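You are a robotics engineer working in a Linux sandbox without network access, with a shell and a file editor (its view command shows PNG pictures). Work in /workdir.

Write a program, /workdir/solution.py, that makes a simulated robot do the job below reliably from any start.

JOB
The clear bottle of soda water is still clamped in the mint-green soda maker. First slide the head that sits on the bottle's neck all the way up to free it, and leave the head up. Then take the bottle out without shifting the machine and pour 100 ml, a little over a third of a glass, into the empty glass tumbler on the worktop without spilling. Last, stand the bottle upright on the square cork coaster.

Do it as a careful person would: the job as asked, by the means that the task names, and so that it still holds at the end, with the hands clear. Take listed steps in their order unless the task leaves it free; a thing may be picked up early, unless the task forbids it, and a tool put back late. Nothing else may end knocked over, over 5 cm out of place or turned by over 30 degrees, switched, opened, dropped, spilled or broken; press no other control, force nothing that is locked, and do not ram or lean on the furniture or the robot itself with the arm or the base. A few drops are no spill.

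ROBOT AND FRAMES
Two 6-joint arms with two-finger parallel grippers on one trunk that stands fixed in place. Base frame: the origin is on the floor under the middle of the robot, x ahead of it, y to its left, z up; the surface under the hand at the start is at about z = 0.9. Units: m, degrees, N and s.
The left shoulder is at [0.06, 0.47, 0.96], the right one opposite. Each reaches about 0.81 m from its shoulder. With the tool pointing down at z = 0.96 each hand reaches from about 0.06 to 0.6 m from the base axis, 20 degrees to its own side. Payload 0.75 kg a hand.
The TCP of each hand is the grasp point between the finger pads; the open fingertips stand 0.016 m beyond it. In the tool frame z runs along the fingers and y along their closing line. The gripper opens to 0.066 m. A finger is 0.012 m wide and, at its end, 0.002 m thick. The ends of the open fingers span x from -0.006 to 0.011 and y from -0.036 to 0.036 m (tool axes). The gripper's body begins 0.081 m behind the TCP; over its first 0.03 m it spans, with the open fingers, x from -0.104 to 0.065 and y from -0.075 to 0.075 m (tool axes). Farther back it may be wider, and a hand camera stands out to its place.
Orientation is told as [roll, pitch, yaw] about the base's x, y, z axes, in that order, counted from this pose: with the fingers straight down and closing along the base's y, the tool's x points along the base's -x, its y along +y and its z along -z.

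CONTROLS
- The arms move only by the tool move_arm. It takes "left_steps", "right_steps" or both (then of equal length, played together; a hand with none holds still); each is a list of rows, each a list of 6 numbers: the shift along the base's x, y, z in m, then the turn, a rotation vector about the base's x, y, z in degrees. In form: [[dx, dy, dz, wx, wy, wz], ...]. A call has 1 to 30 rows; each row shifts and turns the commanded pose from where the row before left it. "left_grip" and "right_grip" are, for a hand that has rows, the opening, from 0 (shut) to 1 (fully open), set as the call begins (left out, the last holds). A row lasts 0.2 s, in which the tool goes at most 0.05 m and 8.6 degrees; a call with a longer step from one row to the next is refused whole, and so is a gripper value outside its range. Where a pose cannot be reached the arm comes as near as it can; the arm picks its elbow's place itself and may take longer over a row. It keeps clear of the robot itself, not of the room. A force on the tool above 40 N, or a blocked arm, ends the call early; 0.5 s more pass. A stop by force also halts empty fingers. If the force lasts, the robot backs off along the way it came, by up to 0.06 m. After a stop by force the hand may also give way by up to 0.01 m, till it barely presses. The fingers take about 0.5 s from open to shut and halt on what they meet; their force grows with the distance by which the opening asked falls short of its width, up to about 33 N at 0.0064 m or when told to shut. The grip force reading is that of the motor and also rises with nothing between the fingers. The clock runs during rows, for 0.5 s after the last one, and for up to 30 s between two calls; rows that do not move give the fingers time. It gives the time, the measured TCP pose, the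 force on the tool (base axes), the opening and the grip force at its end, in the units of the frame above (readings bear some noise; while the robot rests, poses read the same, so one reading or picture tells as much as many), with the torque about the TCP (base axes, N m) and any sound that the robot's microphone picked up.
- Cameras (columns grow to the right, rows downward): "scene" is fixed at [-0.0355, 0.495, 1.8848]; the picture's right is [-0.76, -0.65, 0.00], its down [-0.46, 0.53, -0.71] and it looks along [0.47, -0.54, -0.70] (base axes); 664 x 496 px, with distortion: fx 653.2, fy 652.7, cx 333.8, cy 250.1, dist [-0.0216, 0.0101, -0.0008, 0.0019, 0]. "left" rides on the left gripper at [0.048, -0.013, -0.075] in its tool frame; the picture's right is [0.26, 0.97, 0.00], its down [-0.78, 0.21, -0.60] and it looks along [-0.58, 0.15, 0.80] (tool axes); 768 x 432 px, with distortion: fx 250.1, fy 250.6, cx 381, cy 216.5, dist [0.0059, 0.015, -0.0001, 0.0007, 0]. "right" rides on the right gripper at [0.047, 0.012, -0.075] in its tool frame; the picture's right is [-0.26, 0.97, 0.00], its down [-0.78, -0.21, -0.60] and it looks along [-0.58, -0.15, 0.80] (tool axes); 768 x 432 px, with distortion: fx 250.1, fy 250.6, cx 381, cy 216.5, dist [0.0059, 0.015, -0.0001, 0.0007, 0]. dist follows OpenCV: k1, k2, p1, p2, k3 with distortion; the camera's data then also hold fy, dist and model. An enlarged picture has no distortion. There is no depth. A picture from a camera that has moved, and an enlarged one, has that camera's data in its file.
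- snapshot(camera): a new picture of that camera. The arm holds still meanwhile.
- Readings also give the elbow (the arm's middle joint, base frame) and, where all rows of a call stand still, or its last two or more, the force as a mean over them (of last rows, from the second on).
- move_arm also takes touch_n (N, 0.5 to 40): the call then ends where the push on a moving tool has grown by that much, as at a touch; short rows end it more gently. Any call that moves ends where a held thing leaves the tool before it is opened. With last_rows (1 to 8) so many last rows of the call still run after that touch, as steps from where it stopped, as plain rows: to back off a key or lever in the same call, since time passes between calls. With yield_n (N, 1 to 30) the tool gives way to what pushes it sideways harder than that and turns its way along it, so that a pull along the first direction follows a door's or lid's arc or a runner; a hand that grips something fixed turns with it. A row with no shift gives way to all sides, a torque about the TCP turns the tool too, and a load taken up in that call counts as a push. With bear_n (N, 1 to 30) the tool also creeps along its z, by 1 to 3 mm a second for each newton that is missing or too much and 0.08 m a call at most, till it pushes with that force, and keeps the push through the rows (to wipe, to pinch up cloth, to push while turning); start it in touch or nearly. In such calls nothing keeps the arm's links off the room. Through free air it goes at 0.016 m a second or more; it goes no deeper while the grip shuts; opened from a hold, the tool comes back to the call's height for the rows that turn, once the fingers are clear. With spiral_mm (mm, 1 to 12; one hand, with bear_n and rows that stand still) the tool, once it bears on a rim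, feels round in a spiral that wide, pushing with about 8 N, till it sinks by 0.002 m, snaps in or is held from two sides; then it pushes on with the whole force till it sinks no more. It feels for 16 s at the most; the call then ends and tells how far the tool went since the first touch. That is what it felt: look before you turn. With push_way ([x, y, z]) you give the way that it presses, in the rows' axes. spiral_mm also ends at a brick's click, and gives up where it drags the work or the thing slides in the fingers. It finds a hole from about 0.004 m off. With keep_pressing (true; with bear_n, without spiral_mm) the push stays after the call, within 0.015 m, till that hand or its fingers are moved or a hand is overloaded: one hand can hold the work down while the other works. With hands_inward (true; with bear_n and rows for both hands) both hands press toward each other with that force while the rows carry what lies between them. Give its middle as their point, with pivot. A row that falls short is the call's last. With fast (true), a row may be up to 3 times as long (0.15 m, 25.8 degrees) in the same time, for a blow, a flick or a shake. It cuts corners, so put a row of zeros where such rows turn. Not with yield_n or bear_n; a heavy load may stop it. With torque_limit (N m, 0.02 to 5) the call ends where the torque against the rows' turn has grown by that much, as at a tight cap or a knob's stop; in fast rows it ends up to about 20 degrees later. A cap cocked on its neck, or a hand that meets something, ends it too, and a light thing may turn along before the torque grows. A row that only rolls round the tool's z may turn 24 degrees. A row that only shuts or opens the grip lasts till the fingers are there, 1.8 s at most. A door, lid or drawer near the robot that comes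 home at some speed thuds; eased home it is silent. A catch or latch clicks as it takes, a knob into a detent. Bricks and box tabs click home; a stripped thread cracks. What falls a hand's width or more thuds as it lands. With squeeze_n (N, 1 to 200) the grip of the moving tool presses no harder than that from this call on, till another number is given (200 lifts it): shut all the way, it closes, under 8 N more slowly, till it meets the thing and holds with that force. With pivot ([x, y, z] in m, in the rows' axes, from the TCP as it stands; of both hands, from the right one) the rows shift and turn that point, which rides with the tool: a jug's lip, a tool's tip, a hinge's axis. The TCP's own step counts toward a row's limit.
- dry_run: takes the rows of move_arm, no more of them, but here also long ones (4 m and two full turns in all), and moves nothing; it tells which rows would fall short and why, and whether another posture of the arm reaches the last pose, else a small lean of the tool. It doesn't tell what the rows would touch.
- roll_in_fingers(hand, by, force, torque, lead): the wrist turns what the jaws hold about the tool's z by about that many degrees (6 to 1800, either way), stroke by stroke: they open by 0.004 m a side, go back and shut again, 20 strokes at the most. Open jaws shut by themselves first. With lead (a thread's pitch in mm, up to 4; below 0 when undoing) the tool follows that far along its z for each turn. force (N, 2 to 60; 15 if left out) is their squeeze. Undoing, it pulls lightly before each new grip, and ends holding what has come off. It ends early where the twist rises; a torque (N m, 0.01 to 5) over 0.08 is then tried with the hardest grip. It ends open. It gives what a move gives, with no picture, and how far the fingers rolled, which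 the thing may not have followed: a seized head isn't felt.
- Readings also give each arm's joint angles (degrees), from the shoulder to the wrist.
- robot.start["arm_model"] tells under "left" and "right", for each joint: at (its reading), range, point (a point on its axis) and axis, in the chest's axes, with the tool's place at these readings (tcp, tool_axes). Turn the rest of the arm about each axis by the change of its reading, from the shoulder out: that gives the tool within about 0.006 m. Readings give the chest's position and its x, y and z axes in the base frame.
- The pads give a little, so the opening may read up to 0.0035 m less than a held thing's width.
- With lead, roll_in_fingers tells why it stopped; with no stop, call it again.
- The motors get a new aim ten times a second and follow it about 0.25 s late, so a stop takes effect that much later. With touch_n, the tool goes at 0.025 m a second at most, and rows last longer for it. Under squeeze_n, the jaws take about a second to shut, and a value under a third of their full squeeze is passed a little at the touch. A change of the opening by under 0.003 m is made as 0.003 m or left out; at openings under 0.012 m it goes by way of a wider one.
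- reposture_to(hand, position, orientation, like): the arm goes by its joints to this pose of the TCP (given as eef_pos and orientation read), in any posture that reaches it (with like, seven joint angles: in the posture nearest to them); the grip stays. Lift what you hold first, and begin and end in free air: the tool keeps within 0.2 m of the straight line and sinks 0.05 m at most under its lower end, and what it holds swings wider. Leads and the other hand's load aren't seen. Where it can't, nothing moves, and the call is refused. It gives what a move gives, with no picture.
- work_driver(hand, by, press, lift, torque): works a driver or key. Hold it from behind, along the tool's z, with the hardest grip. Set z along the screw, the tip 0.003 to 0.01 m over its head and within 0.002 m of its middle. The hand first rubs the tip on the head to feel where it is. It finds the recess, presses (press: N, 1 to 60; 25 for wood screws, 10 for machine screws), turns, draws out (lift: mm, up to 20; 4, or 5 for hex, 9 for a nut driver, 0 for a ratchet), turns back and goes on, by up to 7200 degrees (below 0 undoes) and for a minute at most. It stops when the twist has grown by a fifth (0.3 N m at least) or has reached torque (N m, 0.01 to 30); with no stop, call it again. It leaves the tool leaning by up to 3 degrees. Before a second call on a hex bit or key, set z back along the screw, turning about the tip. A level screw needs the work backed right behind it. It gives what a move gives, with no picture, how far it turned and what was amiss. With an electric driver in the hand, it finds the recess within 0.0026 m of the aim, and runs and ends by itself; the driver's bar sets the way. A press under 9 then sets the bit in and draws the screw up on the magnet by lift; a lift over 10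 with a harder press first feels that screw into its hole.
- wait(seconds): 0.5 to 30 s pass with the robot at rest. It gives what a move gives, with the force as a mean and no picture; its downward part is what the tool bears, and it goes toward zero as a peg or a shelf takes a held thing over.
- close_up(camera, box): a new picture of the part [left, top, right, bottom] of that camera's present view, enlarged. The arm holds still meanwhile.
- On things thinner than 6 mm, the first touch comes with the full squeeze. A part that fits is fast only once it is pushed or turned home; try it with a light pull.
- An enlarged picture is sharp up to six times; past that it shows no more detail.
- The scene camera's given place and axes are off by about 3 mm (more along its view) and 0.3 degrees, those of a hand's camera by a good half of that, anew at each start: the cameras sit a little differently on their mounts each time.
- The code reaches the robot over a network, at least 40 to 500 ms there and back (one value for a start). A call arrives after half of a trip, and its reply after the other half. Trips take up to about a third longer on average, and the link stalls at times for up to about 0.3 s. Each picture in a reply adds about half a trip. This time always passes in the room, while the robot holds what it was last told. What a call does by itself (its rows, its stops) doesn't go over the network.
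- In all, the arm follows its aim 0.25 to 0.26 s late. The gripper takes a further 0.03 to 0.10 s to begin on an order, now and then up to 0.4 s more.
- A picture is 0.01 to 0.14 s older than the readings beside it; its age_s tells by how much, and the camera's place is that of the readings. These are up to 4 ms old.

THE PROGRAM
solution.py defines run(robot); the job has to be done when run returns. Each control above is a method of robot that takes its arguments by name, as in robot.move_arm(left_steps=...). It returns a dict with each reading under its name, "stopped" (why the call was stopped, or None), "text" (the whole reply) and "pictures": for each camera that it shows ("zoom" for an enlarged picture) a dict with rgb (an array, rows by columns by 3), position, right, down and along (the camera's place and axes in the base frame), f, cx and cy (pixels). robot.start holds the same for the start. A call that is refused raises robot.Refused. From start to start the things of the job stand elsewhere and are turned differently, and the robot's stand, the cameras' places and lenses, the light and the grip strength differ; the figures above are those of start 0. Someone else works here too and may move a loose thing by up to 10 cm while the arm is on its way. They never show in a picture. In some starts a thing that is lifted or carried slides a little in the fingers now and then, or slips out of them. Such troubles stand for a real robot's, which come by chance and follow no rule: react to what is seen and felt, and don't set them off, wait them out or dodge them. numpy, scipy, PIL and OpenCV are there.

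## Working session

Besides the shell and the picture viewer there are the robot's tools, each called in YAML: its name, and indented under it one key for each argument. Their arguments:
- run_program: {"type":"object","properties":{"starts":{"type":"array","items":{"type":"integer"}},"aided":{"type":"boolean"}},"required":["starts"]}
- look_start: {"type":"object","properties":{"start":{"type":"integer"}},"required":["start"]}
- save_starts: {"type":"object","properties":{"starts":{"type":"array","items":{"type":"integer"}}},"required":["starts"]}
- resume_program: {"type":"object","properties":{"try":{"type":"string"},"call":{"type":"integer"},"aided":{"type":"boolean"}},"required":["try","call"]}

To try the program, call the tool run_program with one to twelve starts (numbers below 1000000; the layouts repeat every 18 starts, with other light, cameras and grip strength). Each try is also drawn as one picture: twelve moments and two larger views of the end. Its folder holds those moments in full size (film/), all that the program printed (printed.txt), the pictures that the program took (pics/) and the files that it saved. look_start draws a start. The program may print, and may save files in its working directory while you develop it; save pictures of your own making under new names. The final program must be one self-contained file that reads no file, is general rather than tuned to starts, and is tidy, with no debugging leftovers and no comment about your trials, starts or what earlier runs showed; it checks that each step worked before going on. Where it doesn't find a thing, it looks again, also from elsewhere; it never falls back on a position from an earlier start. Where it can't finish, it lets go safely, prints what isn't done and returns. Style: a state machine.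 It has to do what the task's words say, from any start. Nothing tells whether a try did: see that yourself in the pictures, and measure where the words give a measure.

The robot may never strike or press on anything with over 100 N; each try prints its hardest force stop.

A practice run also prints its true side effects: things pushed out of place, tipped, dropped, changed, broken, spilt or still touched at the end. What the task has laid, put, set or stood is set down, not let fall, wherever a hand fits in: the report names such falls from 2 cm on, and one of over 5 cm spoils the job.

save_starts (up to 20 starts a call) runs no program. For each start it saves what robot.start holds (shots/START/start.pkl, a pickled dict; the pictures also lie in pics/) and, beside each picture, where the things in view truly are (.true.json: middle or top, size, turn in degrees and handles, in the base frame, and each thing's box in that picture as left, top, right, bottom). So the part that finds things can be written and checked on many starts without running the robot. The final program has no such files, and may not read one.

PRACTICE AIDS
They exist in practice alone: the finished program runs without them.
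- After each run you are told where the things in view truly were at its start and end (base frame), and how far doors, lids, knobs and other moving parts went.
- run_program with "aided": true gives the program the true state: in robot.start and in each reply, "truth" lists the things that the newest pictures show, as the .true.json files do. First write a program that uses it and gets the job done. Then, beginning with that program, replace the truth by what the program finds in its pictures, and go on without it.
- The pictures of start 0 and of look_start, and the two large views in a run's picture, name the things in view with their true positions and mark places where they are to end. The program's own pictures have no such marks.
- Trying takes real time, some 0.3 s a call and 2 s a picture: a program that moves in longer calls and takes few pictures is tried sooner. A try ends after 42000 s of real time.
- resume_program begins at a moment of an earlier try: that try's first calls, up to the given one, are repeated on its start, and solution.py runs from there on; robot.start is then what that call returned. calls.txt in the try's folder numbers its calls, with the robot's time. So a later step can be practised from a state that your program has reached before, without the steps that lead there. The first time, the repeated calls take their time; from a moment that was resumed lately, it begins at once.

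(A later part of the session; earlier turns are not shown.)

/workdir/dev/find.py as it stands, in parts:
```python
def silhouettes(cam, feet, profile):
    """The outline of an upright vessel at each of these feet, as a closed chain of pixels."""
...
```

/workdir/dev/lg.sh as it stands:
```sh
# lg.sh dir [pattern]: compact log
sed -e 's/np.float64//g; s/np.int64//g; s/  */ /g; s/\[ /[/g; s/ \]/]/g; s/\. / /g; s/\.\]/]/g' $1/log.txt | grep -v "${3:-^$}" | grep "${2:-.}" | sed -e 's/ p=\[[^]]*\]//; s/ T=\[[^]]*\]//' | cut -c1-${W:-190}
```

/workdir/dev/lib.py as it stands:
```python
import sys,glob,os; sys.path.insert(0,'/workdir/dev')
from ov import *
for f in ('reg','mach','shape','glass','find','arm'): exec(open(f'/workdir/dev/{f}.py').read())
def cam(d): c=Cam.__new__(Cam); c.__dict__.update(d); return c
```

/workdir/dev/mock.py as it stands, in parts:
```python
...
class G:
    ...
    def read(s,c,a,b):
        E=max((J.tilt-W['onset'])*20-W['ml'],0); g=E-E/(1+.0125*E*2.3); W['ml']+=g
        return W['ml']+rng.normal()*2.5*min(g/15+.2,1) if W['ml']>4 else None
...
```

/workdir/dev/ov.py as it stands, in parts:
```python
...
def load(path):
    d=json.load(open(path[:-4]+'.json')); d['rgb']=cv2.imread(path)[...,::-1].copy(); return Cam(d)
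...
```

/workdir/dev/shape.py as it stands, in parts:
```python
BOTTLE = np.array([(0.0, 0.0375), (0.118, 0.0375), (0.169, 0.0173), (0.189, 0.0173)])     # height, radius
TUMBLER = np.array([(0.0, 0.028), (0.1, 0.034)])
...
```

```bash
cd /workdir; W=230 sh dev/lg.sh runs/026_start2 | head -40
```

```text
== survey call 0 wall 0
calibration [0.8 0.3 -0.3 -2.2 -0.6 1.4] [0.1 0.2 -0.4 -1.3 -0.8 2] [57, 82, 29] [62, 64]
things [0.5147 0.26 -0.3881 0] [0.431 0.0239 0.9] 1.05 [0.39 -0.2774 0.905] 3.56
== raise_head call 14 wall 75
Rabove: t=45.1 err=[0.4 -0.5 -0.3] rot=[0.3 0.4 -0] q=[54 41 22 2 34 164] gap=0.0 F=[-17 -24 -14] head=0.055 [0.511, 0.25] B=[0.511, 0.265, 1.01] tilt=0
Ron: t=47.4 err=[0.3 -0.8 6.4] rot=[0.9 -1.1 0.1] q=[54 43 22 2 33 163] gap=0.0 F=[-1 -1 4] head=0.055 [0.511, 0.25] B=[0.511, 0.265, 1.01] tilt=0
Rpress: t=50.0 err=[-0.4 -1.2 6.1] rot=[1.1 -0.8 -0.1] q=[54 42 24 1 32 164] gap=0.0 F=[1 1 13] head=0.055 [0.511, 0.25] B=[0.511, 0.265, 1.01] tilt=0
preload -2.0: t=61.7 q=[41 -2 114 -124 38 -140] gap=0.066 F=[6 -4 -14] head=0.0537 [0.511, 0.25] B=[0.511, 0.265, 1.01] tilt=0
rise 6.0 finger 4.3: t=63.6 q=[41 -2 114 -126 40 -138] gap=0.066 F=[-0 -0 -15] head=0.047 [0.511, 0.25] B=[0.511, 0.265, 1.011] tilt=0
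rise 12.0 finger 10.2: t=65.4 q=[41 -2 114 -127 40 -137] gap=0.066 F=[1 -2 -14] head=0.0413 [0.512, 0.25] B=[0.512, 0.265, 1.011] tilt=0
rise 26.0 finger 24.4: t=67.7 q=[41 -2 114 -131 43 -134] gap=0.066 F=[-4 1 -15] head=0.0274 [0.512, 0.25] B=[0.512, 0.265, 1.011] tilt=0
rise 40.0 finger 38.5: t=69.9 q=[41 -2 114 -134 46 -132] gap=0.066 F=[-0 0 -15] head=0.0128 [0.512, 0.25] B=[0.512, 0.265, 1.011] tilt=0
rise 51.5 finger 50.8: t=72.0 q=[41 -2 114 -137 48 -130] gap=0.066 F=[5 -2 -12] head=0.0013 [0.511, 0.25] B=[0.512, 0.265, 1.011] tilt=0
rise 53.7 finger 51.8: t=72.9 q=[41 -2 114 -137 48 -130] gap=0.066 F=[3 3 -14] head=-0.0 [0.511, 0.25] B=[0.512, 0.265, 1.011] tilt=0
rise 55.3 finger 52.3: t=73.8 q=[41 -2 114 -137 48 -130] gap=0.066 F=[1 -2 -15] head=-0.0 [0.511, 0.25] B=[0.512, 0.265, 1.011] tilt=0
rise 56.6 finger 52.0: t=74.6 q=[41 -2 114 -138 48 -130] gap=0.066 F=[3 -5 -14] head=-0.0 [0.511, 0.25] B=[0.512, 0.265, 1.011] tilt=0
rise 57.9 finger 51.1: t=75.4 q=[41 -2 114 -138 49 -130] gap=0.066 F=[2 0 -14] head=-0.0 [0.511, 0.25] B=[0.511, 0.265, 1.011] tilt=0
back: t=80.7 q=[50 -12 132 -132 60 -131] gap=0.066 F=[11 -9 -0] head=0.0 [0.512, 0.25] B=[0.512, 0.265, 1.01] tilt=0
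Roff: t=84.9 q=[54 40 23 1 33 163] gap=0.0 F=[-2 -1 -10] head=0.0 [0.512, 0.25] B=[0.512, 0.265, 1.01] tilt=0
!! raise_head the right arm was stopped: stopped in row 4 (right hand): the force on the tool passed its limit at 40 N (the readings are from after the stop); the commanded pose is now the measured one
L: t=80.7 q=[50 -12 132 -132 60 -131] gap=0.066 F=[11 -9 -0] head=0.0 [0.512, 0.25] B=[0.512, 0.265, 1.01] tilt=0
R: t=86.2 q=[54 36 29 2 31 162] gap=0.0 F=[-19 -27 -17] head=0.0 [0.512, 0.25] B=[0.512, 0.265, 1.01] tilt=0
== recover call 39 wall 188
== raise_head call 39 wall 188
!! raise_head the right arm was stopped: stopped in row 3 (right hand): the force on the tool passed its limit at 40 N (the readings are from after the stop); the commanded pose is now the measured one
L: t=80.7 q=[50 -12 132 -132 60 -131] gap=0.066 F=[11 -9 -0] head=0.0 [0.512, 0.25] B=[0.512, 0.265, 1.01] tilt=0
R: t=87.4 q=[54 34 31 1 30 163] gap=0.0 F=[-19 -26 -19] head=0.0 [0.512, 0.25] B=[0.512, 0.265, 1.01] tilt=0
== recover call 40 wall 190
== raise_head call 40 wall 190
!! raise_head the right arm was stopped: stopped in row 3 (right hand): the force on the tool passed its limit at 40 N (the readings are from after the stop); the commanded pose is now the measured one
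L: t=80.7 q=[50 -12 132 -132 60 -131] gap=0.066 F=[11 -9 -0] head=0.0 [0.512, 0.25] B=[0.512, 0.265, 1.01] tilt=0
R: t=88.7 q=[54 32 33 1 29 163] gap=0.0 F=[-20 -26 -20] head=0.0 [0.512, 0.25] B=[0.512, 0.265, 1.01] tilt=0
== recover call 41 wall 193
== raise_head call 41 wall 193
!! raise_head the right arm was stopped: stopped in row 3 (right hand): the force on the tool passed its limit at 40 N (the readings are from after the stop); the commanded pose is now the measured one
L: t=80.7 q=[50 -12 132 -132 60 -131] gap=0.066 F=[11 -9 -0] head=0.0 [0.512, 0.25] B=[0.512, 0.265, 1.01] tilt=0
R: t=90.0 q=[54 30 35 1 28 163] gap=0.0 F=[-19 -25 -20] head=0.0 [0.512, 0.25] B=[0.512, 0.265, 1.01] tilt=0
== recover call 42 wall 196
== raise_head call 42 wall 196
Rabove: t=100.3 err=[0.7 -1.1 4.3] rot=[0.3 -1.1 -0.3] q=[54 41 22 1 33 164] gap=0.0 F=[12 15 4] head=0.0 [0.512, 0.25] B=[0.512, 0.265, 1.01] tilt=0
```

```bash
cd /workdir; for s in 4 6 7 8 10 13 16; do echo "--- $s"; sh dev/lg.sh runs/026_start$s "^tilt\|gauge\|at rest\|free peak\|outline" | sed -e 's/: t=\([0-9.]*\).*gap=\([0-9.]*\).*tilt=\([0-9.]*\).*/ t=\1 g=\2 true=\3/' | awk '/^outline/{o=$2;next} /^free/{f=$3" "$4;next} {print $0, "| o="o, "f="f}'; done
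```

```text
--- 4
tilted t=178.9 g=0.035 true=66 | o= f=
gauge [-2.5 1.2 3.1] 0.54 | o= f=
tilt 74.50 seen None poured 0.0 t=182.2 g=0.035 true=68 | o=0.76 f=47.3 0.03
tilt 77.00 seen None poured 0.0 t=185.2 g=0.035 true=71 | o=0.71 f=47.3 0.09
tilt 79.50 seen None poured 0.0 t=188.1 g=0.035 true=73 | o=0.6 f=67.0 0.11
tilt 82.00 seen None poured 0.0 t=191.0 g=0.035 true=76 | o=0.58 f=66.4 0.06
tilt 84.50 seen None poured 0.0 t=194.0 g=0.035 true=78 | o=0.57 f=46.7 0.14
tilt 87.00 seen None poured 0.0 t=196.9 g=0.035 true=80 | o=0.65 f=47.3 0.08
tilt 89.50 seen None poured 0.0 t=199.9 g=0.035 true=83 | o=0.72 f=46.7 0.08
tilt 92.00 seen 7.8 poured 7.8 t=202.8 g=0.035 true=86 | o=0.67 f=7.8 0.75
tilt 94.24 seen None poured 37.8 t=205.8 g=0.035 true=88 | o=0.46 f=30.5 0.45
tilt 95.74 seen None poured 67.8 t=207.9 g=0.035 true=90 | o=0.43 f=50.2 0.45
tilt 96.21 seen 73.5 poured 73.5 t=209.8 g=0.035 true=90 | o=0.41 f=73.5 0.61
tilt 97.24 seen None poured 88.1 t=211.9 g=0.0349 true=91 | o=0.37 f=0.0 0.26
tilt 97.30 seen None poured 94.6 t=213.8 g=0.0349 true=92 | o=0.38 f=102.2 0.31
at rest 107.2 t=217.7 g=0.0349 true=85 | o=0.47 f=107.2 0.72
--- 6
tilted t=207.3 g=0.0347 true=71 | o= f=
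gauge [0.2 -0.3 0.6] 0.59 | o= f=
tilt 74.50 seen None poured 0.0 t=210.5 g=0.0347 true=73 | o=1.0 f=148.8 0.12
tilt 77.00 seen None poured 0.0 t=213.2 g=0.0347 true=76 | o=0.99 f=148.8 0.13
tilt 79.50 seen None poured 0.0 t=215.9 g=0.0347 true=78 | o=0.94 f=152.9 0.15
tilt 82.00 seen None poured 0.0 t=218.7 g=0.0347 true=81 | o=0.94 f=131.6 0.16
tilt 84.50 seen None poured 0.0 t=221.4 g=0.0347 true=83 | o=0.9 f=152.9 0.12
tilt 87.00 seen 4.7 poured 4.7 t=224.1 g=0.0347 true=86 | o=0.88 f=4.7 0.89
tilt 89.34 seen None poured 34.7 t=226.8 g=0.0347 true=88 | o=0.73 f=20.1 0.34
tilt 90.84 seen 47.9 poured 47.9 t=228.7 g=0.0347 true=90 | o=0.83 f=47.9 0.97
tilt 92.79 seen None poured 76.5 t=230.6 g=0.0347 true=92 | o=0.8 f=82.5 0.33
tilt 92.91 seen 99.1 poured 99.1 t=232.3 g=0.0347 true=92 | o=0.82 f=99.1 0.89
at rest 106.6 t=235.9 g=0.0347 true=86 | o=0.81 f=106.6 1.42
--- 7
tilted t=228.2 g=0.0356 true=66 | o= f=
gauge [-1.6 0.5 0.9] 0.51 | o= f=
tilt 74.50 seen None poured 0.0 t=231.8 g=0.0356 true=69 | o=0.88 f=88.0 0.05
tilt 77.00 seen None poured 0.0 t=234.8 g=0.0356 true=72 | o=0.86 f=85.0 0.04
tilt 79.50 seen None poured 0.0 t=238.1 g=0.0356 true=74 | o=0.87 f=85.6 0.02
tilt 82.00 seen None poured 0.0 t=241.1 g=0.0356 true=76 | o=0.87 f=85.6 0.0
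tilt 84.50 seen None poured 0.0 t=244.2 g=0.0356 true=79 | o=0.78 f=85.6 0.09
tilt 87.00 seen None poured 0.0 t=247.2 g=0.0356 true=82 | o=0.97 f=85.6 0.15
tilt 89.50 seen None poured 0.0 t=250.2 g=0.0356 true=84 | o=0.95 f=85.6 0.09
tilt 92.00 seen 13.1 poured 13.1 t=253.3 g=0.0356 true=87 | o=0.89 f=13.1 1.57
tilt 94.06 seen 46.7 poured 46.7 t=256.5 g=0.0355 true=89 | o=0.76 f=46.7 1.46
tilt 95.38 seen 77.1 poured 77.1 t=258.8 g=0.0355 true=91 | o=0.84 f=77.1 1.7
tilt 95.42 seen 91.7 poured 91.7 t=260.8 g=0.0355 true=91 | o=0.83 f=91.7 1.46
at rest 92.9 t=264.6 g=0.0355 true=84 | o=0.68 f=92.9 1.88
--- 8
tilted t=191.0 g=0.034 true=72 | o= f=
gauge [5.1 -2.2 -1.7] 0.57 | o= f=
tilt 74.50 seen None poured 0.0 t=194.2 g=0.034 true=74 | o=0.84 f=127.1 0.25
tilt 77.00 seen None poured 0.0 t=196.9 g=0.034 true=77 | o=0.79 f=127.1 0.23
tilt 79.50 seen None poured 0.0 t=199.7 g=0.034 true=79 | o=0.63 f=126.4 0.29
tilt 82.00 seen None poured 0.0 t=202.4 g=0.034 true=82 | o=0.67 f=122.5 0.26
tilt 84.50 seen None poured 0.0 t=205.1 g=0.034 true=84 | o=0.54 f=126.4 0.26
tilt 87.00 seen 7.8 poured 7.8 t=207.8 g=0.0337 true=87 | o=0.56 f=7.8 1.69
tilt 89.24 seen 41.6 poured 41.6 t=210.6 g=0.0337 true=89 | o=0.67 f=41.6 1.25
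tilt 90.61 seen 70.5 poured 70.5 t=212.6 g=0.0337 true=91 | o=0.59 f=70.5 1.6
tilt 91.00 seen 86.2 poured 86.2 t=214.3 g=0.0337 true=91 | o=0.65 f=86.2 1.49
tilt 91.11 seen 91.7 poured 91.7 t=216.0 g=0.0337 true=91 | o=0.68 f=91.7 1.16
tilt 91.31 seen 101.0 poured 101.0 t=217.8 g=0.0337 true=92 | o=0.55 f=101.0 1.54
at rest 101.6 t=221.3 g=0.0337 true=85 | o=0.55 f=101.6 1.55
--- 10
tilted t=241.5 g=0.0335 true=68 | o= f=
gauge [-0.7 -1.1 -0.8] 0.65 | o= f=
tilt 74.50 seen None poured 0.0 t=245.2 g=0.0335 true=70 | o=0.9 f=119.3 0.19
tilt 77.00 seen None poured 0.0 t=248.4 g=0.0335 true=73 | o=0.8 f=134.9 0.19
tilt 79.50 seen None poured 0.0 t=251.7 g=0.0335 true=75 | o=0.82 f=0.5 0.14
tilt 82.00 seen None poured 0.0 t=254.9 g=0.0335 true=78 | o=0.78 f=120.0 0.27
tilt 84.50 seen None poured 0.0 t=258.1 g=0.0335 true=80 | o=0.71 f=135.6 0.24
tilt 87.00 seen None poured 0.0 t=261.4 g=0.0335 true=83 | o=0.64 f=120.0 0.21
tilt 89.50 seen 7.8 poured 7.8 t=264.6 g=0.0335 true=86 | o=0.6 f=7.8 1.34
tilt 91.74 seen 20.1 poured 20.1 t=268.1 g=0.0335 true=88 | o=0.52 f=20.1 0.6
tilt 93.83 seen 55.9 poured 55.9 t=271.3 g=0.0335 true=90 | o=0.53 f=3.1 0.65
tilt 94.66 seen 93.5 poured 93.5 t=273.5 g=0.0335 true=91 | o=0.48 f=93.5 0.8
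at rest 98.5 t=277.6 g=0.0335 true=85 | o=0.44 f=98.5 1.11
--- 13
tilted t=197.8 g=0.0347 true=71 | o= f=
gauge [3.1 -1.3 -0.8] 0.57 | o= f=
tilt 74.50 seen None poured 0.0 t=201.5 g=0.0347 true=73 | o=0.74 f=130.3 0.15
tilt 77.00 seen None poured 0.0 t=204.5 g=0.0347 true=75 | o=0.56 f=129.7 0.12
tilt 79.50 seen None poured 0.0 t=207.6 g=0.0347 true=78 | o=0.56 f=60.0 0.12
tilt 82.00 seen None poured 0.0 t=210.7 g=0.0347 true=81 | o=0.65 f=60.6 0.14
tilt 84.50 seen None poured 0.0 t=213.8 g=0.0347 true=83 | o=0.74 f=129.7 0.11
tilt 87.00 seen None poured 0.0 t=216.8 g=0.0347 true=85 | o=0.68 f=123.8 0.1
tilt 89.50 seen 26.7 poured 26.7 t=219.9 g=0.0347 true=88 | o=0.62 f=26.7 0.82
tilt 91.11 seen 58.8 poured 58.8 t=222.2 g=0.0347 true=90 | o=0.62 f=58.8 0.96
tilt 91.93 seen 85.6 poured 85.6 t=224.3 g=0.0347 true=91 | o=0.54 f=85.6 1.49
tilt 91.93 seen 96.0 poured 96.0 t=226.3 g=0.0347 true=91 | o=0.59 f=96.0 1.24
at rest 96.0 t=230.2 g=0.0346 true=84 | o=0.45 f=96.0 1.47
--- 16
tilted t=168.2 g=0.0345 true=71 | o= f=
gauge [2.1 -1.2 0.3] 0.45 | o= f=
tilt 74.50 seen None poured 0.0 t=171.3 g=0.0345 true=72 | o=0.82 f=153.5 0.14
tilt 77.00 seen None poured 0.0 t=174.0 g=0.0345 true=75 | o=0.75 f=131.6 0.2
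tilt 79.50 seen None poured 0.0 t=176.7 g=0.0345 true=78 | o=0.65 f=131.6 0.27
tilt 82.00 seen None poured 0.0 t=179.3 g=0.0345 true=80 | o=0.53 f=131.6 0.3
tilt 84.50 seen None poured 0.0 t=182.0 g=0.0345 true=83 | o=0.57 f=131.6 0.21
tilt 87.00 seen 5.2 poured 5.2 t=184.7 g=0.0345 true=85 | o=0.53 f=5.2 0.8
tilt 89.33 seen 21.2 poured 21.2 t=187.4 g=0.0345 true=88 | o=0.49 f=21.2 1.12
tilt 91.29 seen 42.8 poured 42.8 t=189.4 g=0.0345 true=90 | o=0.52 f=42.8 1.07
tilt 93.07 seen 68.2 poured 68.2 t=191.2 g=0.0345 true=92 | o=0.49 f=68.2 0.5
tilt 93.69 seen 96.6 poured 96.6 t=192.9 g=0.0345 true=92 | o=0.47 f=96.6 0.62
at rest 102.8 t=196.4 g=0.0345 true=86 | o=0.52 f=102.8 1.36
```

```bash
cd /workdir; for s in 6 10; do echo "--- $s"; W=200 sh dev/lg.sh runs/026_start$s . "^tilt\|free peak\|outline\|^rise\|^R[a-z]" | sed -n '/== park/,/== pour/p' | sed -e 's/head=[^B]*//' ; done
```

```text
--- 6
== park call 48 wall 233
travel right 0 0.03 0.02
locate tumbler 1 [0.4318 0.0133 0.9] 0.92 [-0.2 -0.7 0]
locate coaster 1 [0.4867 -0.1337 0.905] 0.95 [1 0.9 0]
park [0.417 0.1445 0.9]
travel left 0 0 0.02
hover: t=114.5 q=[58 4 119 -115 58 -51] gap=0.0342 F=[-7 13 -1] B=[0.417, 0.144, 1.011] tilt=1
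touch: t=116.5 err=[-0.6 -0.7 0.3] rot=[-0.2 -0.2 0] q=[59 6 120 -117 61 -47] gap=0.0342 F=[0 -1 5] B=[0.417, 0.143, 0.995] tilt=1
open: t=119.7 err=[-0.9 -0.3 -1.3] rot=[0.3 -0.2 0] q=[59 6 121 -117 61 -47] gap=0.0661 F=[1 -2 4] B=[0.417, 0.144, 0.994] tilt=0
travel left 0 0 0.02
== pick_up call 57 wall 289
locate bottle 1 [0.4169 0.1405 0.9] 0.56 [-0.1 -4 0]
locate tumbler 1 [0.4312 0.012 0.9] 0.85 [-0.7 -1.3 0]
travel right 0 0 0.02
locate bottle 2 [0.4163 0.1395 0.9] 0.45 [-0.6 -1 0]
at neck: t=141.0 err=[0.4 0.8 0.8] rot=[0 -0.2 0.2] q=[71 43 60 74 -43 114] gap=0.0 F=[-2 4 6] B=[0.432, 0.15, 0.999] tilt=9
!! pick_up the fingers did not shut on the bottle's neck
L: t=125.1 q=[63 -45 127 -48 56 -126] gap=0.0661 F=[2 -3 -7] B=[0.417, 0.144, 0.994] tilt=0
R: t=142.8 q=[71 43 61 74 -43 114] gap=0.0 F=[-1 3 5] B=[0.432, 0.15, 0.999] tilt=10
== recover call 69 wall 337
travel right 0 0 0.02
== pick_up call 73 wall 365
locate bottle 1 [0.4169 0.1415 0.9] 0.56 [0.6 2 0]
locate tumbler 1 [0.4312 0.012 0.9] 0.84 [0 0 0]
travel right 0 0 0.02
locate bottle 2 [0.416 0.1396 0.9] 0.56 [-0.9 -2 0]
at neck: t=170.6 err=[1.2 -1.3 0.8] rot=[0 -0.1 -0.2] q=[71 42 61 74 -43 114] gap=0.0658 F=[4 12 -6] B=[0.417, 0.143, 0.994] tilt=0
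shut: t=172.6 err=[0.3 -0.2 0.6] rot=[-0.1 0 0.3] q=[71 42 61 74 -43 114] gap=0.0347 F=[6 19 -1] B=[0.418, 0.142, 0.995] tilt=1
lift: t=174.8 q=[71 41 59 77 -42 110] gap=0.0347 F=[-1 2 -12] B=[0.418, 0.142, 1.016] tilt=1
== aim call 86 wall 423
locate tumbler 1 [0.4179 0.1461 0.9] 0.61 [-13.3 134.2 0]
azimuths [((0.0218), 20), ((0.0209), 30), ((0.0164), 10)]
travel right 0.305 0 -0.007
!! aim the right arm was stopped: stopped in row 20 (right hand): the force on the tool passed its limit at 40 N (the readings are from after the stop); the commanded pose is now the measured one
L: t=144.4 q=[63 -46 126 -48 56 -126] gap=0.0661 F=[2 -4 -1] B=[0.433, 0.151, 0.999] tilt=10
R: t=180.1 q=[66 27 74 70 -50 116] gap=0.0347 F=[-3 -5 -2] B=[0.452, 0.045, 1.096] tilt=4
== recover call 88 wall 437
== aim call 90 wall 444
locate tumbler 1 [0.4312 0.0123 0.9] 0.51 [13.3 -133.9 0]
locate tumbler 3 [0.4318 0.0122 0.9] 0.58 [13.9 -133.9 0]
locate tumbler 4 [0.4321 0.0132 0.9] 0.63 [14.3 -132.9 0]
azimuths [(0.025, 0), (0.024, 10), (0.024, -10), (0.023, 20), (0.022, 30)]
travel right 0.305 0 -0.006
beside: t=192.5 err=[-0.4 -6.8 17.3] rot=[1.1 -0.5 -0.6] q=[66 15 100 78 -70 122] gap=0.0347 F=[0 2 2] B=[0.428, -0.096, 1.031] tilt=4
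travel left 0 0 0.02
watch -35 [77 -5 141 -118 53 -40]
locate tumbler 2 [0.4321 0.0133 0.9] 0.88 [-0 0 0]
== pour call 99 wall 493
--- 10
== park call 55 wall 272
travel right 0 0.03 0.02
locate tumbler 1 [0.4424 0.0705 0.9] 0.91 [0.3 0.5 0]
locate coaster 1 [0.4846 -0.1099 0.905] 0.96 [1.6 0.8 0]
park [0.4167 0.1733 0.9]
travel left 0 0 0.02
hover: t=136.0 q=[59 2 123 -114 58 -50] gap=0.0367 F=[-6 14 -2] B=[0.416, 0.161, 1.014] tilt=1
touch: t=138.2 err=[-0.2 -0.7 0.5] rot=[-0.3 0.2 -0.1] q=[59 4 124 -116 60 -47] gap=0.0367 F=[1 -1 5] B=[0.415, 0.161, 0.995] tilt=1
open: t=141.7 err=[-0.4 0.1 -1.4] rot=[0 -0 0] q=[59 4 125 -116 60 -46] gap=0.0657 F=[-1 1 4] B=[0.416, 0.162, 0.994] tilt=0
travel left 0 0 0.02
== pick_up call 64 wall 326
locate bottle 1 [0.4185 0.1686 0.9] 0.61 [1.8 -4.7 0]
locate tumbler 1 [0.4427 0.0701 0.9] 0.65 [0.3 -0.3 0]
travel right 0 0 0.02
locate bottle 2 [0.4189 0.1685 0.9] 0.52 [0.4 -0 0]
at neck: t=163.9 err=[-0.7 0.2 0] rot=[0.1 -0.5 -0] q=[70 46 55 80 -43 104] gap=0.0 F=[1 3 6] B=[0.431, 0.17, 0.999] tilt=10
!! pick_up the fingers did not shut on the bottle's neck
L: t=147.4 q=[67 -44 126 -51 56 -122] gap=0.0657 F=[3 -4 -8] B=[0.416, 0.162, 0.994] tilt=0
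R: t=165.9 q=[70 46 55 80 -43 104] gap=0.0 F=[-2 -4 5] B=[0.432, 0.17, 0.999] tilt=10
== recover call 74 wall 379
travel right 0 0 0.02
== pick_up call 78 wall 440
locate bottle 1 [0.4179 0.1672 0.9] 0.64 [-1 -1.4 0]
locate tumbler 1 [0.4428 0.0704 0.9] 0.63 [0.1 0.3 0]
travel right 0 0 0.02
locate bottle 2 [0.4176 0.1695 0.9] 0.67 [-0.3 2.3 0]
at neck: t=194.3 err=[0.3 -0.4 -1] rot=[-0 -0 0.1] q=[70 46 55 81 -43 104] gap=0.0658 F=[-9 -22 -1] B=[0.415, 0.16, 0.994] tilt=0
shut: t=196.5 err=[0.4 0.3 0.1] rot=[-0.1 -0.1 0.2] q=[70 46 55 81 -42 103] gap=0.0342 F=[-6 -12 2] B=[0.416, 0.159, 0.995] tilt=1
lift: t=198.9 q=[70 45 52 85 -42 98] gap=0.0342 F=[1 3 -13] B=[0.416, 0.158, 1.016] tilt=1
== aim call 88 wall 497
locate tumbler 1 [0.4421 0.0723 0.9] 0.54 [-0.6 1.9 0]
azimuths [(0.025, 0), (0.024, 10), (0.023, 20), ((0.0198), -10), ((0.0156), 30)]
travel right 0.305 0 0.02
!! aim the right arm was stopped: stopped in row 10 (right hand): the force on the tool passed its limit at 48 N (the readings are from after the stop); the commanded pose is now the measured one
L: t=167.7 q=[67 -44 126 -51 56 -122] gap=0.0657 F=[3 -3 -0] B=[0.432, 0.17, 0.999] tilt=10
R: t=202.8 q=[70 46 32 108 -47 67] gap=0.0342 F=[-8 -23 -8] B=[0.421, 0.143, 1.101] tilt=2
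== recover call 90 wall 507
== aim call 92 wall 513
locate tumbler 1 [0.5519 0.0731 0.9] 0.47 [109.8 0.7 0]
locate tumbler 3 [0.442 0.0708 0.9] 0.5 [-0.1 -1.5 0]
azimuths [(0.025, 0), (0.024, 10), (0.023, 20), ((0.0201), -10), ((0.0157), 30)]
travel right 0.305 0 0.013
!! aim the right arm was stopped: stopped in row 7 (right hand): the force on the tool passed its limit at 54 N (the readings are from after the stop); the commanded pose is now the measured one
L: t=205.9 q=[67 -44 126 -51 56 -122] gap=0.0657 F=[2 1 1] B=[0.42, 0.144, 1.102] tilt=2
R: t=212.6 q=[70 47 28 110 -51 63] gap=0.0337 F=[-6 -18 -7] B=[0.425, 0.133, 1.102] tilt=3
== recover call 96 wall 533
== aim call 98 wall 540
locate tumbler 1 [0.5503 0.0774 0.9] 0.46 [108.3 6.6 0]
locate tumbler 3 [0.4413 0.0719 0.9] 0.47 [-0.7 1.1 0]
azimuths [(0.025, 0), (0.024, 10), (0.023, 20), ((0.0198), -10), ((0.0164), 30)]
travel right 0.305 0.03 0.013
beside: t=225.3 err=[-2.4 -3.8 26.4] rot=[1.2 -1.9 0.3] q=[66 22 87 83 -70 111] gap=0.0336 F=[1 -0 3] B=[0.442, -0.044, 1.041] tilt=5
travel left 0 0 0.02
watch -35 [73 -13 149 -123 49 -38]
locate tumbler 2 [0.443 0.0712 0.9] 0.7 [1.7 -0.7 0]
== pour call 105 wall 582
```

```bash
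cd /workdir; for s in 2 4 6 7 8 10 13 15 16; do echo "--- $s"; W=200 sh dev/lg.sh runs/026_start$s "^R[a-z]\|head_lift" | head -6 | sed -e 's/head=.*//; s/t=[0-9.]* //; s/gap=0.0 //; s/\[(.*//' ; done; cat dev/fr2.py
```

```text
--- 2
Rabove: err=[0.4 -0.5 -0.3] rot=[0.3 0.4 -0] q=[54 41 22 2 34 164] F=[-17 -24 -14] 
Ron: err=[0.3 -0.8 6.4] rot=[0.9 -1.1 0.1] q=[54 43 22 2 33 163] F=[-1 -1 4] 
Rpress: err=[-0.4 -1.2 6.1] rot=[1.1 -0.8 -0.1] q=[54 42 24 1 32 164] F=[1 1 13] 
Roff: q=[54 40 23 1 33 163] F=[-2 -1 -10] 
Rabove: err=[0.7 -1.1 4.3] rot=[0.3 -1.1 -0.3] q=[54 41 22 1 33 164] F=[12 15 4] 
Ron: err=[-1.1 -3.4 4.7] rot=[0.3 -0.2 -0.1] q=[54 42 24 1 33 164] F=[0 -1 11] 
--- 4
Rabove: err=[0.1 -0.8 -1.8] rot=[0.2 0.3 -0.2] q=[48 19 52 3 38 168] F=[-15 -15 -11] 
Ron: err=[0.9 -0.2 1.9] rot=[0.6 -0.3 -0.2] q=[48 21 52 3 37 168] F=[-12 -15 -10] 
Rpress: err=[1.3 0.3 0.7] rot=[0.5 -0.1 -0.3] q=[48 21 51 3 37 168] F=[2 3 15] 
Roff: q=[49 19 51 3 38 167] F=[15 19 13] 
Rback: q=[48 4 66 2 39 168] F=[14 14 11] 
head_lift [0.5113 0.1578 1.2487 0.0579] [8 106 59] 
--- 6
Rabove: err=[2.1 -0.4 -1.7] rot=[0.5 0.3 -0.1] q=[52 47 20 -1 16 170] F=[-15 -18 -8] 
Ron: err=[-2.9 -2.4 10.4] rot=[0.5 -1 -0.2] q=[52 48 20 -2 16 170] F=[-11 -18 -3] 
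Rpress: err=[-3.5 -2.1 10.2] rot=[0.8 -0.8 0] q=[52 48 21 -1 16 170] F=[-9 -10 9] 
Roff: q=[52 46 21 -1 17 170] F=[16 24 8] 
Rback: q=[52 20 69 0 -3 168] F=[14 18 6] 
head_lift [0.5632 0.2639 -0.4145 0.0532] [10 129 82] 
--- 7
Rabove: err=[0.5 -1.3 -0.3] rot=[0.2 -0.1 0.2] q=[52 46 25 2 9 165] F=[-21 -22 -12] 
Ron: err=[-4.6 -1.7 11.9] rot=[0.6 -1.4 0.3] q=[52 48 24 1 10 165] F=[-4 -5 7] 
Rpress: err=[-4.4 -1.9 12.1] rot=[1.3 -1.3 0] q=[52 48 24 -2 9 168] F=[3 7 19] 
Roff: q=[52 47 23 -1 11 167] F=[1 4 -6] 
Rback: q=[52 21 71 -4 -9 171] F=[14 19 5] 
head_lift [0.5624 0.2681 1.8235 0.0572] [12 120 68] 
--- 8
Rabove: err=[2.1 -1.5 0.7] rot=[0.2 -0.3 -0.2] q=[46 28 36 -1 43 165] F=[-4 -5 -1] 
Ron: err=[-2.9 2.3 1.8] rot=[0.4 -0.6 0.2] q=[47 29 37 -1 43 166] F=[-11 -13 -9] 
Rpress: err=[-0.6 5.4 -8.5] rot=[-0.2 0.5 0.2] q=[47 30 37 -1 43 166] F=[-2 -1 8] 
Roff: q=[47 28 36 -0 44 165] F=[4 6 -2] 
Rback: q=[47 11 56 -1 42 166] F=[14 14 12] 
head_lift [0.548 0.1736 2.1445 0.0524] [3 100 64] 
--- 10
Rabove: err=[-0.1 -0.5 -1.7] rot=[-0 0 0.4] q=[50 43 27 5 13 162] F=[-22 -20 -10] 
Ron: err=[-4.7 0.5 6.6] rot=[0.7 -1.1 0.2] q=[51 45 26 2 12 164] F=[-9 -13 -2] 
Rpress: err=[-4.8 1.6 6.1] rot=[0.7 -0.5 0.5] q=[51 46 25 3 14 163] F=[-12 -12 5] 
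Roff: q=[50 44 24 5 14 161] F=[22 24 9] 
Rback: q=[50 18 70 -6 -4 172] F=[12 19 5] 
head_lift [0.5606 0.2753 0.7116 0.0544] [34 91 75] 
--- 13
Rabove: err=[-1.4 1.2 0.9] rot=[0.3 0.1 -0.1] q=[51 20 50 -3 39 167] F=[-13 -17 -13] 
Ron: err=[-0.3 0.2 4.1] rot=[0.6 -0.5 -0.1] q=[51 22 50 -3 38 167] F=[-8 -7 -5] 
Rpress: err=[1.8 1.2 -2.8] rot=[0.1 -0 -0.1] q=[50 22 50 -3 38 167] F=[8 10 19] 
Roff: q=[51 20 50 -3 39 167] F=[1 2 -7] 
Rback: q=[51 5 64 -3 40 166] F=[11 15 11] 
head_lift [0.5199 0.1713 -5.0633 0.0569] [11 134 56] 
--- 15
Rabove: err=[1.9 -1.5 -0.7] rot=[0.1 -0.2 -0.5] q=[48 31 32 -4 45 167] F=[-17 -20 -15] 
Ron: err=[1.3 -1 1.9] rot=[0.1 -0.6 -0.2] q=[48 33 31 -3 45 167] F=[-9 -11 -6] 
Rpress: err=[2.3 0.5 -3.8] rot=[0.1 0.1 -0.3] q=[48 33 32 -3 45 167] F=[0 -1 8] 
Roff: q=[48 31 30 -4 46 167] F=[0 -2 -7] 
Rback: q=[48 12 55 -3 43 166] F=[14 18 14] 
head_lift [0.5617 0.1681 -0.5427 0.0534] [0 140 72] 
--- 16
Rabove: err=[-0.1 0.9 -3.7] rot=[-0.4 -0 0.1] q=[48 34 27 -5 50 168] F=[-14 -17 -12] 
Ron: err=[-1.3 0.8 -0.7] rot=[0.2 0.1 0.2] q=[48 36 27 -5 50 168] F=[-2 -3 2] 
Rpress: err=[-0.5 1.7 -3.8] rot=[0.1 0.3 0.2] q=[48 36 26 -5 50 168] F=[-14 -15 -0] 
Roff: q=[48 34 24 -5 50 168] F=[3 6 -3] 
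Rback: q=[47 14 54 -5 45 168] F=[17 17 15] 
head_lift [0.5667 0.1704 -2.6343 0.0553] [0 136 60] 
exec(open('/workdir/dev/fr.py').read().split('for s in (7,8,3)')[0])
rows=[]
for s in (7,8,3):
  D=pickle.load(open(f'/workdir/runs/014_start{s}/D.pkl','rb'))
  st=pickle.load(open(f'/workdir/shots/{s}/start.pkl','rb'))
  for side in ('right','left'):
    Rb.start=st
    A=Arm(Rb,side); d=[x for x in D if x[0]==side]
    b,q,aim,m=[np.array([x[k] for x in d]) for k in (1,2,3,4)]
    T=np.array([own(A,x) for x in m]); way=np.sign(q-b)
    dp=np.array([.3,.47*A.sign,1.16])-A.read[0]; dR=A.read[1].T@TOOL_DOWN
    a2=np.array([A.kin.ik(A.kin.fk(a)[0]+dp,A.kin.fk(a)[1]@dR,a) for a in aim])
    rows.append((a2-m,way,T,(m-b)*way>0.4,np.full(len(m),len(rows)),m))
    if s==7: print(side,A.kin.ik(np.array([.3,.47*A.sign,1.16]),TOOL_DOWN,A.q)-A.q, own(A,A.q))
e,way,T,ok,k,m=[np.concatenate(x) for x in zip(*rows)]
for j in range(6):
    X=np.c_[way[:,j],way[:,j]*np.abs(T[:,j]),T[:,j],np.ones(len(T))]
    for cols in ([[0]] if j in (0,5) else [[0,2],[0,1,2],[0,1,2,3]]):
        c=np.linalg.lstsq(X[ok[:,j]][:,cols],e[ok[:,j],j],rcond=None)[0]; r=X[:,cols]@c-e[:,j]
        print(j+1,c.round(3),'res',r[ok[:,j]].std().round(3),[r[ok[:,j]&(k==i)].std().round(2) for i in range(6)],[r[ok[:,j]&(k==i)].mean().round(2) for i in range(6)])
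```

```bash
cd /workdir; W=200 sh dev/lg.sh runs/026_start2 . "^L:\|^==" | sed -n '30,70p' | sed -e 's/ B=.*//; s/gap=[0-9.]* //' | cut -c1-150
```

```text
rise 6.0 finger 26.8: t=120.6 q=[41 -3 113 -127 40 -138] F=[2 -0 -5] head=0.0001 [0.56, 0.234]
rise 12.0 finger 33.8: t=122.5 q=[41 -3 113 -129 41 -136] F=[2 -0 -4] head=0.0001 [0.56, 0.234]
rise 26.0 finger 49.0: t=124.7 q=[41 -4 113 -133 43 -134] F=[6 -5 -2] head=0.0002 [0.56, 0.234]
rise 31.6 finger 53.5: t=125.7 q=[41 -4 113 -134 44 -133] F=[5 -3 -4] head=0.0002 [0.56, 0.234]
rise 34.0 finger 58.1: t=126.5 q=[41 -4 113 -135 45 -132] F=[5 -5 -1] head=0.0002 [0.56, 0.234]
back: t=132.8 q=[51 -15 131 -130 56 -134] F=[11 -9 0] head=0.0002 [0.56, 0.234]
Roff: t=136.1 q=[54 41 23 1 33 164] F=[20 27 12] head=0.0002 [0.56, 0.234]
!! raise_head the right arm was stopped: stopped in row 4 (right hand): the force on the tool passed its limit at 40 N (the readings are from after th
R: t=137.3 q=[54 38 28 1 32 164] F=[-19 -26 -17] head=0.0002 [0.56, 0.234]
!! raise_head the right arm was stopped: stopped in row 3 (right hand): the force on the tool passed its limit at 40 N (the readings are from after th
R: t=138.6 q=[54 36 31 1 31 164] F=[-16 -21 -13] head=0.0002 [0.56, 0.234]
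!! raise_head the right arm was stopped: stopped in row 3 (right hand): the force on the tool passed its limit at 40 N (the readings are from after th
R: t=139.8 q=[54 34 35 1 29 164] F=[-13 -19 -11] head=0.0002 [0.56, 0.234]
!! raise_head the right arm was stopped: stopped in row 3 (right hand): the force on the tool passed its limit at 40 N (the readings are from after th
R: t=141.1 q=[54 32 39 1 28 164] F=[-19 -27 -17] head=0.0002 [0.56, 0.234]
!! raise_head the right arm was stopped: stopped in row 3 (right hand): the force on the tool passed its limit at 40 N (the readings are from after th
R: t=142.4 q=[54 28 44 1 26 164] F=[-18 -24 -16] head=0.0002 [0.56, 0.234]
```

```bash
cd /workdir; for s in 8 15 7; do echo "--- $s"; W=120 sh dev/lg.sh runs/026_start$s "^locate\|^==\|^!!\|things\|^park\|watch\|azim" | sed -e 's/ wall.*//' | head -48; done
```

```text
--- 8
== survey call 0
things [0.5503 0.174 0.0198 0] [0.4115 -0.0396 0.9] 1.06 [0.4126 -0.2338 0.905] 3.72
== raise_head call 14
== take_out call 40
== park call 50
locate tumbler 1 [0.4108 -0.0403 0.9] 0.91 [-0.7 -0.7 0]
locate coaster 1 [0.4128 -0.2335 0.905] 0.94 [0.2 0.3 0]
park [0.4041 0.1096 0.9]
== pick_up call 58
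locate bottle 1 [0.4059 0.1095 0.9] 0.81 [1.8 -0.1 0]
locate tumbler 1 [0.4111 -0.0406 0.9] 0.9 [0.4 -0.3 0]
locate bottle 2 [0.4053 0.1088 0.9] 0.73 [-0.6 -0.6 0]
== aim call 70
locate tumbler 1 [0.4143 0.1068 0.9] 0.41 [3.1 147.4 0]
locate tumbler 3 [0.4087 -0.0399 0.9] 0.29 [-2.4 0.7 0]
locate tumbler 4 [0.3712 0.0765 0.9] 0.25 [-39.9 117.1 0]
!! aim the tumbler is not to be seen
== recover call 75
== aim call 77
locate tumbler 1 [0.412 0.1132 0.9] 0.44 [0.8 153.8 0]
locate tumbler 3 [0.4175 0.1057 0.9] 0.33 [6.4 146.3 0]
locate tumbler 4 [0.4182 0.105 0.9] 0.3 [7.1 145.6 0]
!! aim the tumbler is not to be seen
== recover call 82
== aim call 84
locate tumbler 1 [0.411 0.1145 0.9] 0.49 [-0.1 155.1 0]
locate tumbler 3 [0.4172 0.106 0.9] 0.36 [6.1 146.6 0]
locate tumbler 4 [0.4073 -0.034 0.9] 0.44 [-3.8 6.6 0]
!! aim the tumbler is not to be seen
== recover call 89
== aim call 91
locate tumbler 1 [0.4132 0.1108 0.9] 0.53 [2.1 151.4 0]
locate tumbler 3 [0.4119 -0.0437 0.9] 0.47 [0.7 -3.1 0]
azimuths [(0.025, 0), (0.024, 10), (0.024, -10), (0.023, 20), (0.023, -20)]
watch -35 [86 7 126 -114 53 -43]
locate tumbler 2 [0.4109 -0.0407 0.9] 0.9 [-1 3 0]
== pour call 98
== stand call 127
locate coaster 1 [0.4066 -0.2413 0.905] 0.22 [-6.2 -7.8 0]
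locate coaster 3 [0.4123 -0.2325 0.905] 0.63 [-0.5 1 0]
locate coaster 1 [0.4127 -0.234 0.905] 0.64 [0.3 -1.5 0]
== check call 138
locate bottle 2 [0.4178 -0.2343 0.9] 0.83 [5.1 -0.3 -5]
locate coaster 2 [0.413 -0.2352 0.905] 1.17 [0.3 -1.2 0]
== end call 142
--- 15
== survey call 0
things [0.5598 0.1692 -0.1657 0] [0.4 -0.0017 0.9] 0.99 [0.4035 -0.1877 0.905] 4.47
== raise_head call 14
== take_out call 41
== park call 53
locate tumbler 1 [0.3968 -0.0532 0.9] 0.34 [-3.2 -51.5 0]
locate tumbler 3 [0.4231 -0.0559 0.9] 0.35 [23.1 -54.2 0]
locate tumbler 4 [0.3959 -0.0182 0.9] 0.42 [-4.1 -16.5 0]
!! park the tumbler is not to be seen
== recover call 58
== park call 60
locate tumbler 1 [0.3958 -0.0201 0.9] 0.31 [-4.2 -18.4 0]
locate tumbler 3 [0.4231 -0.0579 0.9] 0.36 [23.1 -56.1 0]
locate tumbler 4 [0.3962 -0.0221 0.9] 0.47 [-3.8 -20.4 0]
!! park the tumbler is not to be seen
== recover call 65
== park call 67
locate tumbler 1 [0.3952 -0.0353 0.9] 0.31 [-4.8 -33.6 0]
locate tumbler 3 [0.4211 -0.0512 0.9] 0.37 [21.1 -49.5 0]
locate tumbler 4 [0.3969 -0.0228 0.9] 0.41 [-3.2 -21.1 0]
!! park the tumbler is not to be seen
== recover call 72
== park call 74
locate tumbler 1 [0.3952 -0.0241 0.9] 0.28 [-4.8 -22.4 0]
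locate tumbler 3 [0.4225 -0.0559 0.9] 0.38 [22.4 -54.2 0]
locate tumbler 4 [0.3949 -0.0248 0.9] 0.39 [-5.2 -23.1 0]
!! park the tumbler is not to be seen
== recover call 79
== park call 81
locate tumbler 1 [0.4211 -0.0387 0.9] 0.23 [21.1 -37 0]
locate tumbler 3 [0.4182 -0.045 0.9] 0.39 [18.1 -43.2 0]
locate tumbler 4 [0.3939 -0.0347 0.9] 0.39 [-6.2 -33 0]
!! park the tumbler is not to be seen
== recover call 86
== park call 88
locate tumbler 1 [0.4205 -0.0364 0.9] 0.22 [20.5 -34.7 0]
locate tumbler 3 [0.4185 -0.0453 0.9] 0.4 [18.5 -43.6 0]
locate tumbler 4 [0.4234 -0.0589 0.9] 0.38 [23.4 -57.2 0]
!! park the tumbler is not to be seen
== recover call 93
== park call 95
locate tumbler 1 [0.4215 -0.0483 0.9] 0.22 [21.5 -46.5 0]
locate tumbler 3 [0.4212 -0.0536 0.9] 0.42 [21.1 -51.9 0]
locate tumbler 4 [0.4208 -0.0539 0.9] 0.42 [20.7 -52.1 0]
!! park the tumbler is not to be seen
== recover call 100
== park call 102
locate tumbler 1 [0.4205 -0.042 0.9] 0.25 [20.5 -40.2 0]
--- 7
== survey call 0
things [0.5671 0.2662 -0.1767 0] [0.5237 -0.045 0.9] 0.89 [0.4819 -0.199 0.905] 3.29
== raise_head call 14
== take_out call 41
== park call 52
locate tumbler 1 [0.5234 -0.0453 0.9] 0.81 [-0.2 -0.3 0]
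locate coaster 1 [0.4826 -0.1987 0.905] 0.93 [0.7 0.2 0]
park [0.4245 0.0254 0.9]
== pick_up call 61
locate bottle 1 [0.423 0.0214 0.9] 0.87 [-1.4 -4 0]
locate tumbler 1 [0.5247 -0.0456 0.9] 0.73 [1.2 -0.3 0]
locate bottle 2 [0.4234 0.0204 0.9] 0.78 [0.3 -1 0]
!! pick_up the fingers did not shut on the bottle's neck
== recover call 74
== pick_up call 78
locate bottle 1 [0.424 0.0211 0.9] 0.88 [0.6 0.6 0]
locate tumbler 1 [0.525 -0.0456 0.9] 0.7 [0.3 0 0]
locate bottle 2 [0.4227 0.0217 0.9] 0.96 [-1.3 0.7 0]
== aim call 91
locate tumbler 1 [0.4237 0.0204 0.9] 0.63 [-101.3 66 0]
azimuths [(0.025, 0), (0.024, 10), (0.024, -10), (0.023, 20), (0.022, 30)]
watch -35 [83 -6 142 -115 53 -45]
locate tumbler 2 [0.5251 -0.0466 0.9] 0.81 [101.4 -67 0]
!! aim the tumbler is not where it stood
== recover call 96
== aim call 99
locate tumbler 1 [0.5231 -0.0453 0.9] 0.77 [-2 1.3 0]
azimuths [(0.025, 0), (0.024, -10), (0.023, -20), ((0.0161), -30)]
watch -35 [67 9 123 -128 40 -42]
locate tumbler 2 [0.5257 -0.0455 0.9] 0.65 [2.6 -0.2 0]
== pour call 104
== stand call 132
locate coaster 1 [0.4825 -0.1978 0.905] 0.44 [-0.1 1 0]
locate coaster 1 [0.4824 -0.1986 0.905] 0.63 [-0.1 -0.8 0]
== check call 142
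locate bottle 2 [0.4824 -0.1907 0.9] 0.88 [0 7.8 -5]
locate coaster 2 [0.4821 -0.1999 0.905] 1.0 [-0.3 -1.3 0]
== end call 146
```

```bash
cd /workdir; W=200 sh dev/lg.sh runs/026_start2 . "^L:\|^==" | sed -n '25,30p' | sed -e 's/ B=.*//; s/gap=[0-9.]* //' | cut -c1-150; cat dev/ov.py; ls runs/026_start15/*.pkl | head -30 | xargs -n1 basename | tr '\n' ' '; cat > dev/w1.py <<'E'
exec(open('/workdir/dev/lib.py').read())
import pickle
out=[]
for f in sys.argv[1:]:
    name,cs,near,places,T=pickle.load(open(f,'rb'))
    row=[]
    for c in cs:
        c=cam(c); im=c.rgb.copy()
        ch=silhouettes(c,near[None],BOTTLE if name=='bottle' else TUMBLER)[0]
        for p in ch[::2]: cv2.circle(im,tuple(int(v) for v in p),1,(255,0,0),-1)
        row.append(cv2.resize(im,(int(im.shape[1]*300/im.shape[0]),300),interpolation=cv2.INTER_AREA))
    r=np.hstack(row); out.append(r)
w=max(r.shape[1] for r in out)
cv2.imwrite('/workdir/w1.png',np.vstack([np.pad(r,((0,0),(0,w-r.shape[1]),(0,0))) for r in out])[...,::-1])
E
python dev/w1.py runs/026_start15/cams_56_tumbler.pkl runs/026_start8/cams_73_tumbler.pkl runs/026_start10/cams_95_tumbler.pkl
```

```text
R: t=90.0 q=[54 30 35 1 28 163] F=[-19 -25 -20] head=0.0 [0.512, 0.25]
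Rabove: t=100.3 err=[0.7 -1.1 4.3] rot=[0.3 -1.1 -0.3] q=[54 41 22 1 33 164] F=[12 15 4] head=0.0 [0.512, 0.25]
Ron: t=102.7 err=[-1.1 -3.4 4.7] rot=[0.3 -0.2 -0.1] q=[54 42 24 1 33 164] F=[0 -1 11] head=0.0 [0.512, 0.25]
Rpress: t=105.3 err=[-0.9 -2.5 6.2] rot=[0.6 -0.6 0] q=[54 42 24 2 33 164] F=[0 1 15] head=0.0001 [0.512, 0.25]
preload 17.8: t=118.8 q=[41 -3 114 -125 38 -139] F=[1 -2 -8] head=0.0001 [0.56, 0.234]
rise 6.0 finger 26.8: t=120.6 q=[41 -3 113 -127 40 -138] F=[2 -0 -5] head=0.0001 [0.56, 0.234]
import sys,json,pickle
sys.path.insert(0,'/workdir/dev')
from base import *
np.set_printoptions(suppress=True,precision=4,linewidth=160)
def load(path):
    d=json.load(open(path[:-4]+'.json')); d['rgb']=cv2.imread(path)[...,::-1].copy(); return Cam(d)
def poly(img,cam,P,col=(255,0,0),closed=True,s=1):
    uv=cam.project(P); cv2.polylines(img,[np.round(((uv+0.5)*s-0.5)*16).astype(np.int32)],closed,col,1,cv2.LINE_AA,4)
def circ(c,r,n=48):
    a=np.linspace(0,2*np.pi,n,endpoint=False); return np.asarray(c)+r*np.c_[np.cos(a),np.sin(a),0*a]
def save(path,img): cv2.imwrite(path,img[...,::-1])
cams_100_tumbler.pkl cams_103_tumbler.pkl cams_105_tumbler.pkl cams_107_tumbler.pkl cams_110_tumbler.pkl cams_112_tumbler.pkl cams_114_tumbler.pkl cams_117_coaster.pkl cams_54_tumbler.pkl cams_56_tumbler.pkl cams_58_tumbler.pkl cams_61_tumbler.pkl cams_63_tumbler.pkl cams_65_tumbler.pkl cams_68_tumbler.pkl cams_70_tumbler.pkl cams_72_tumbler.pkl cams_75_tumbler.pkl cams_77_tumbler.pkl cams_79_tumbler.pkl cams_82_tumbler.pkl cams_84_tumbler.pkl cams_86_tumbler.pkl cams_89_tumbler.pkl cams_91_tumbler.pkl cams_93_tumbler.pkl cams_96_tumbler.pkl cams_98_tumbler.pkl state_0_survey.pkl state_100_recover.pkl 
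```

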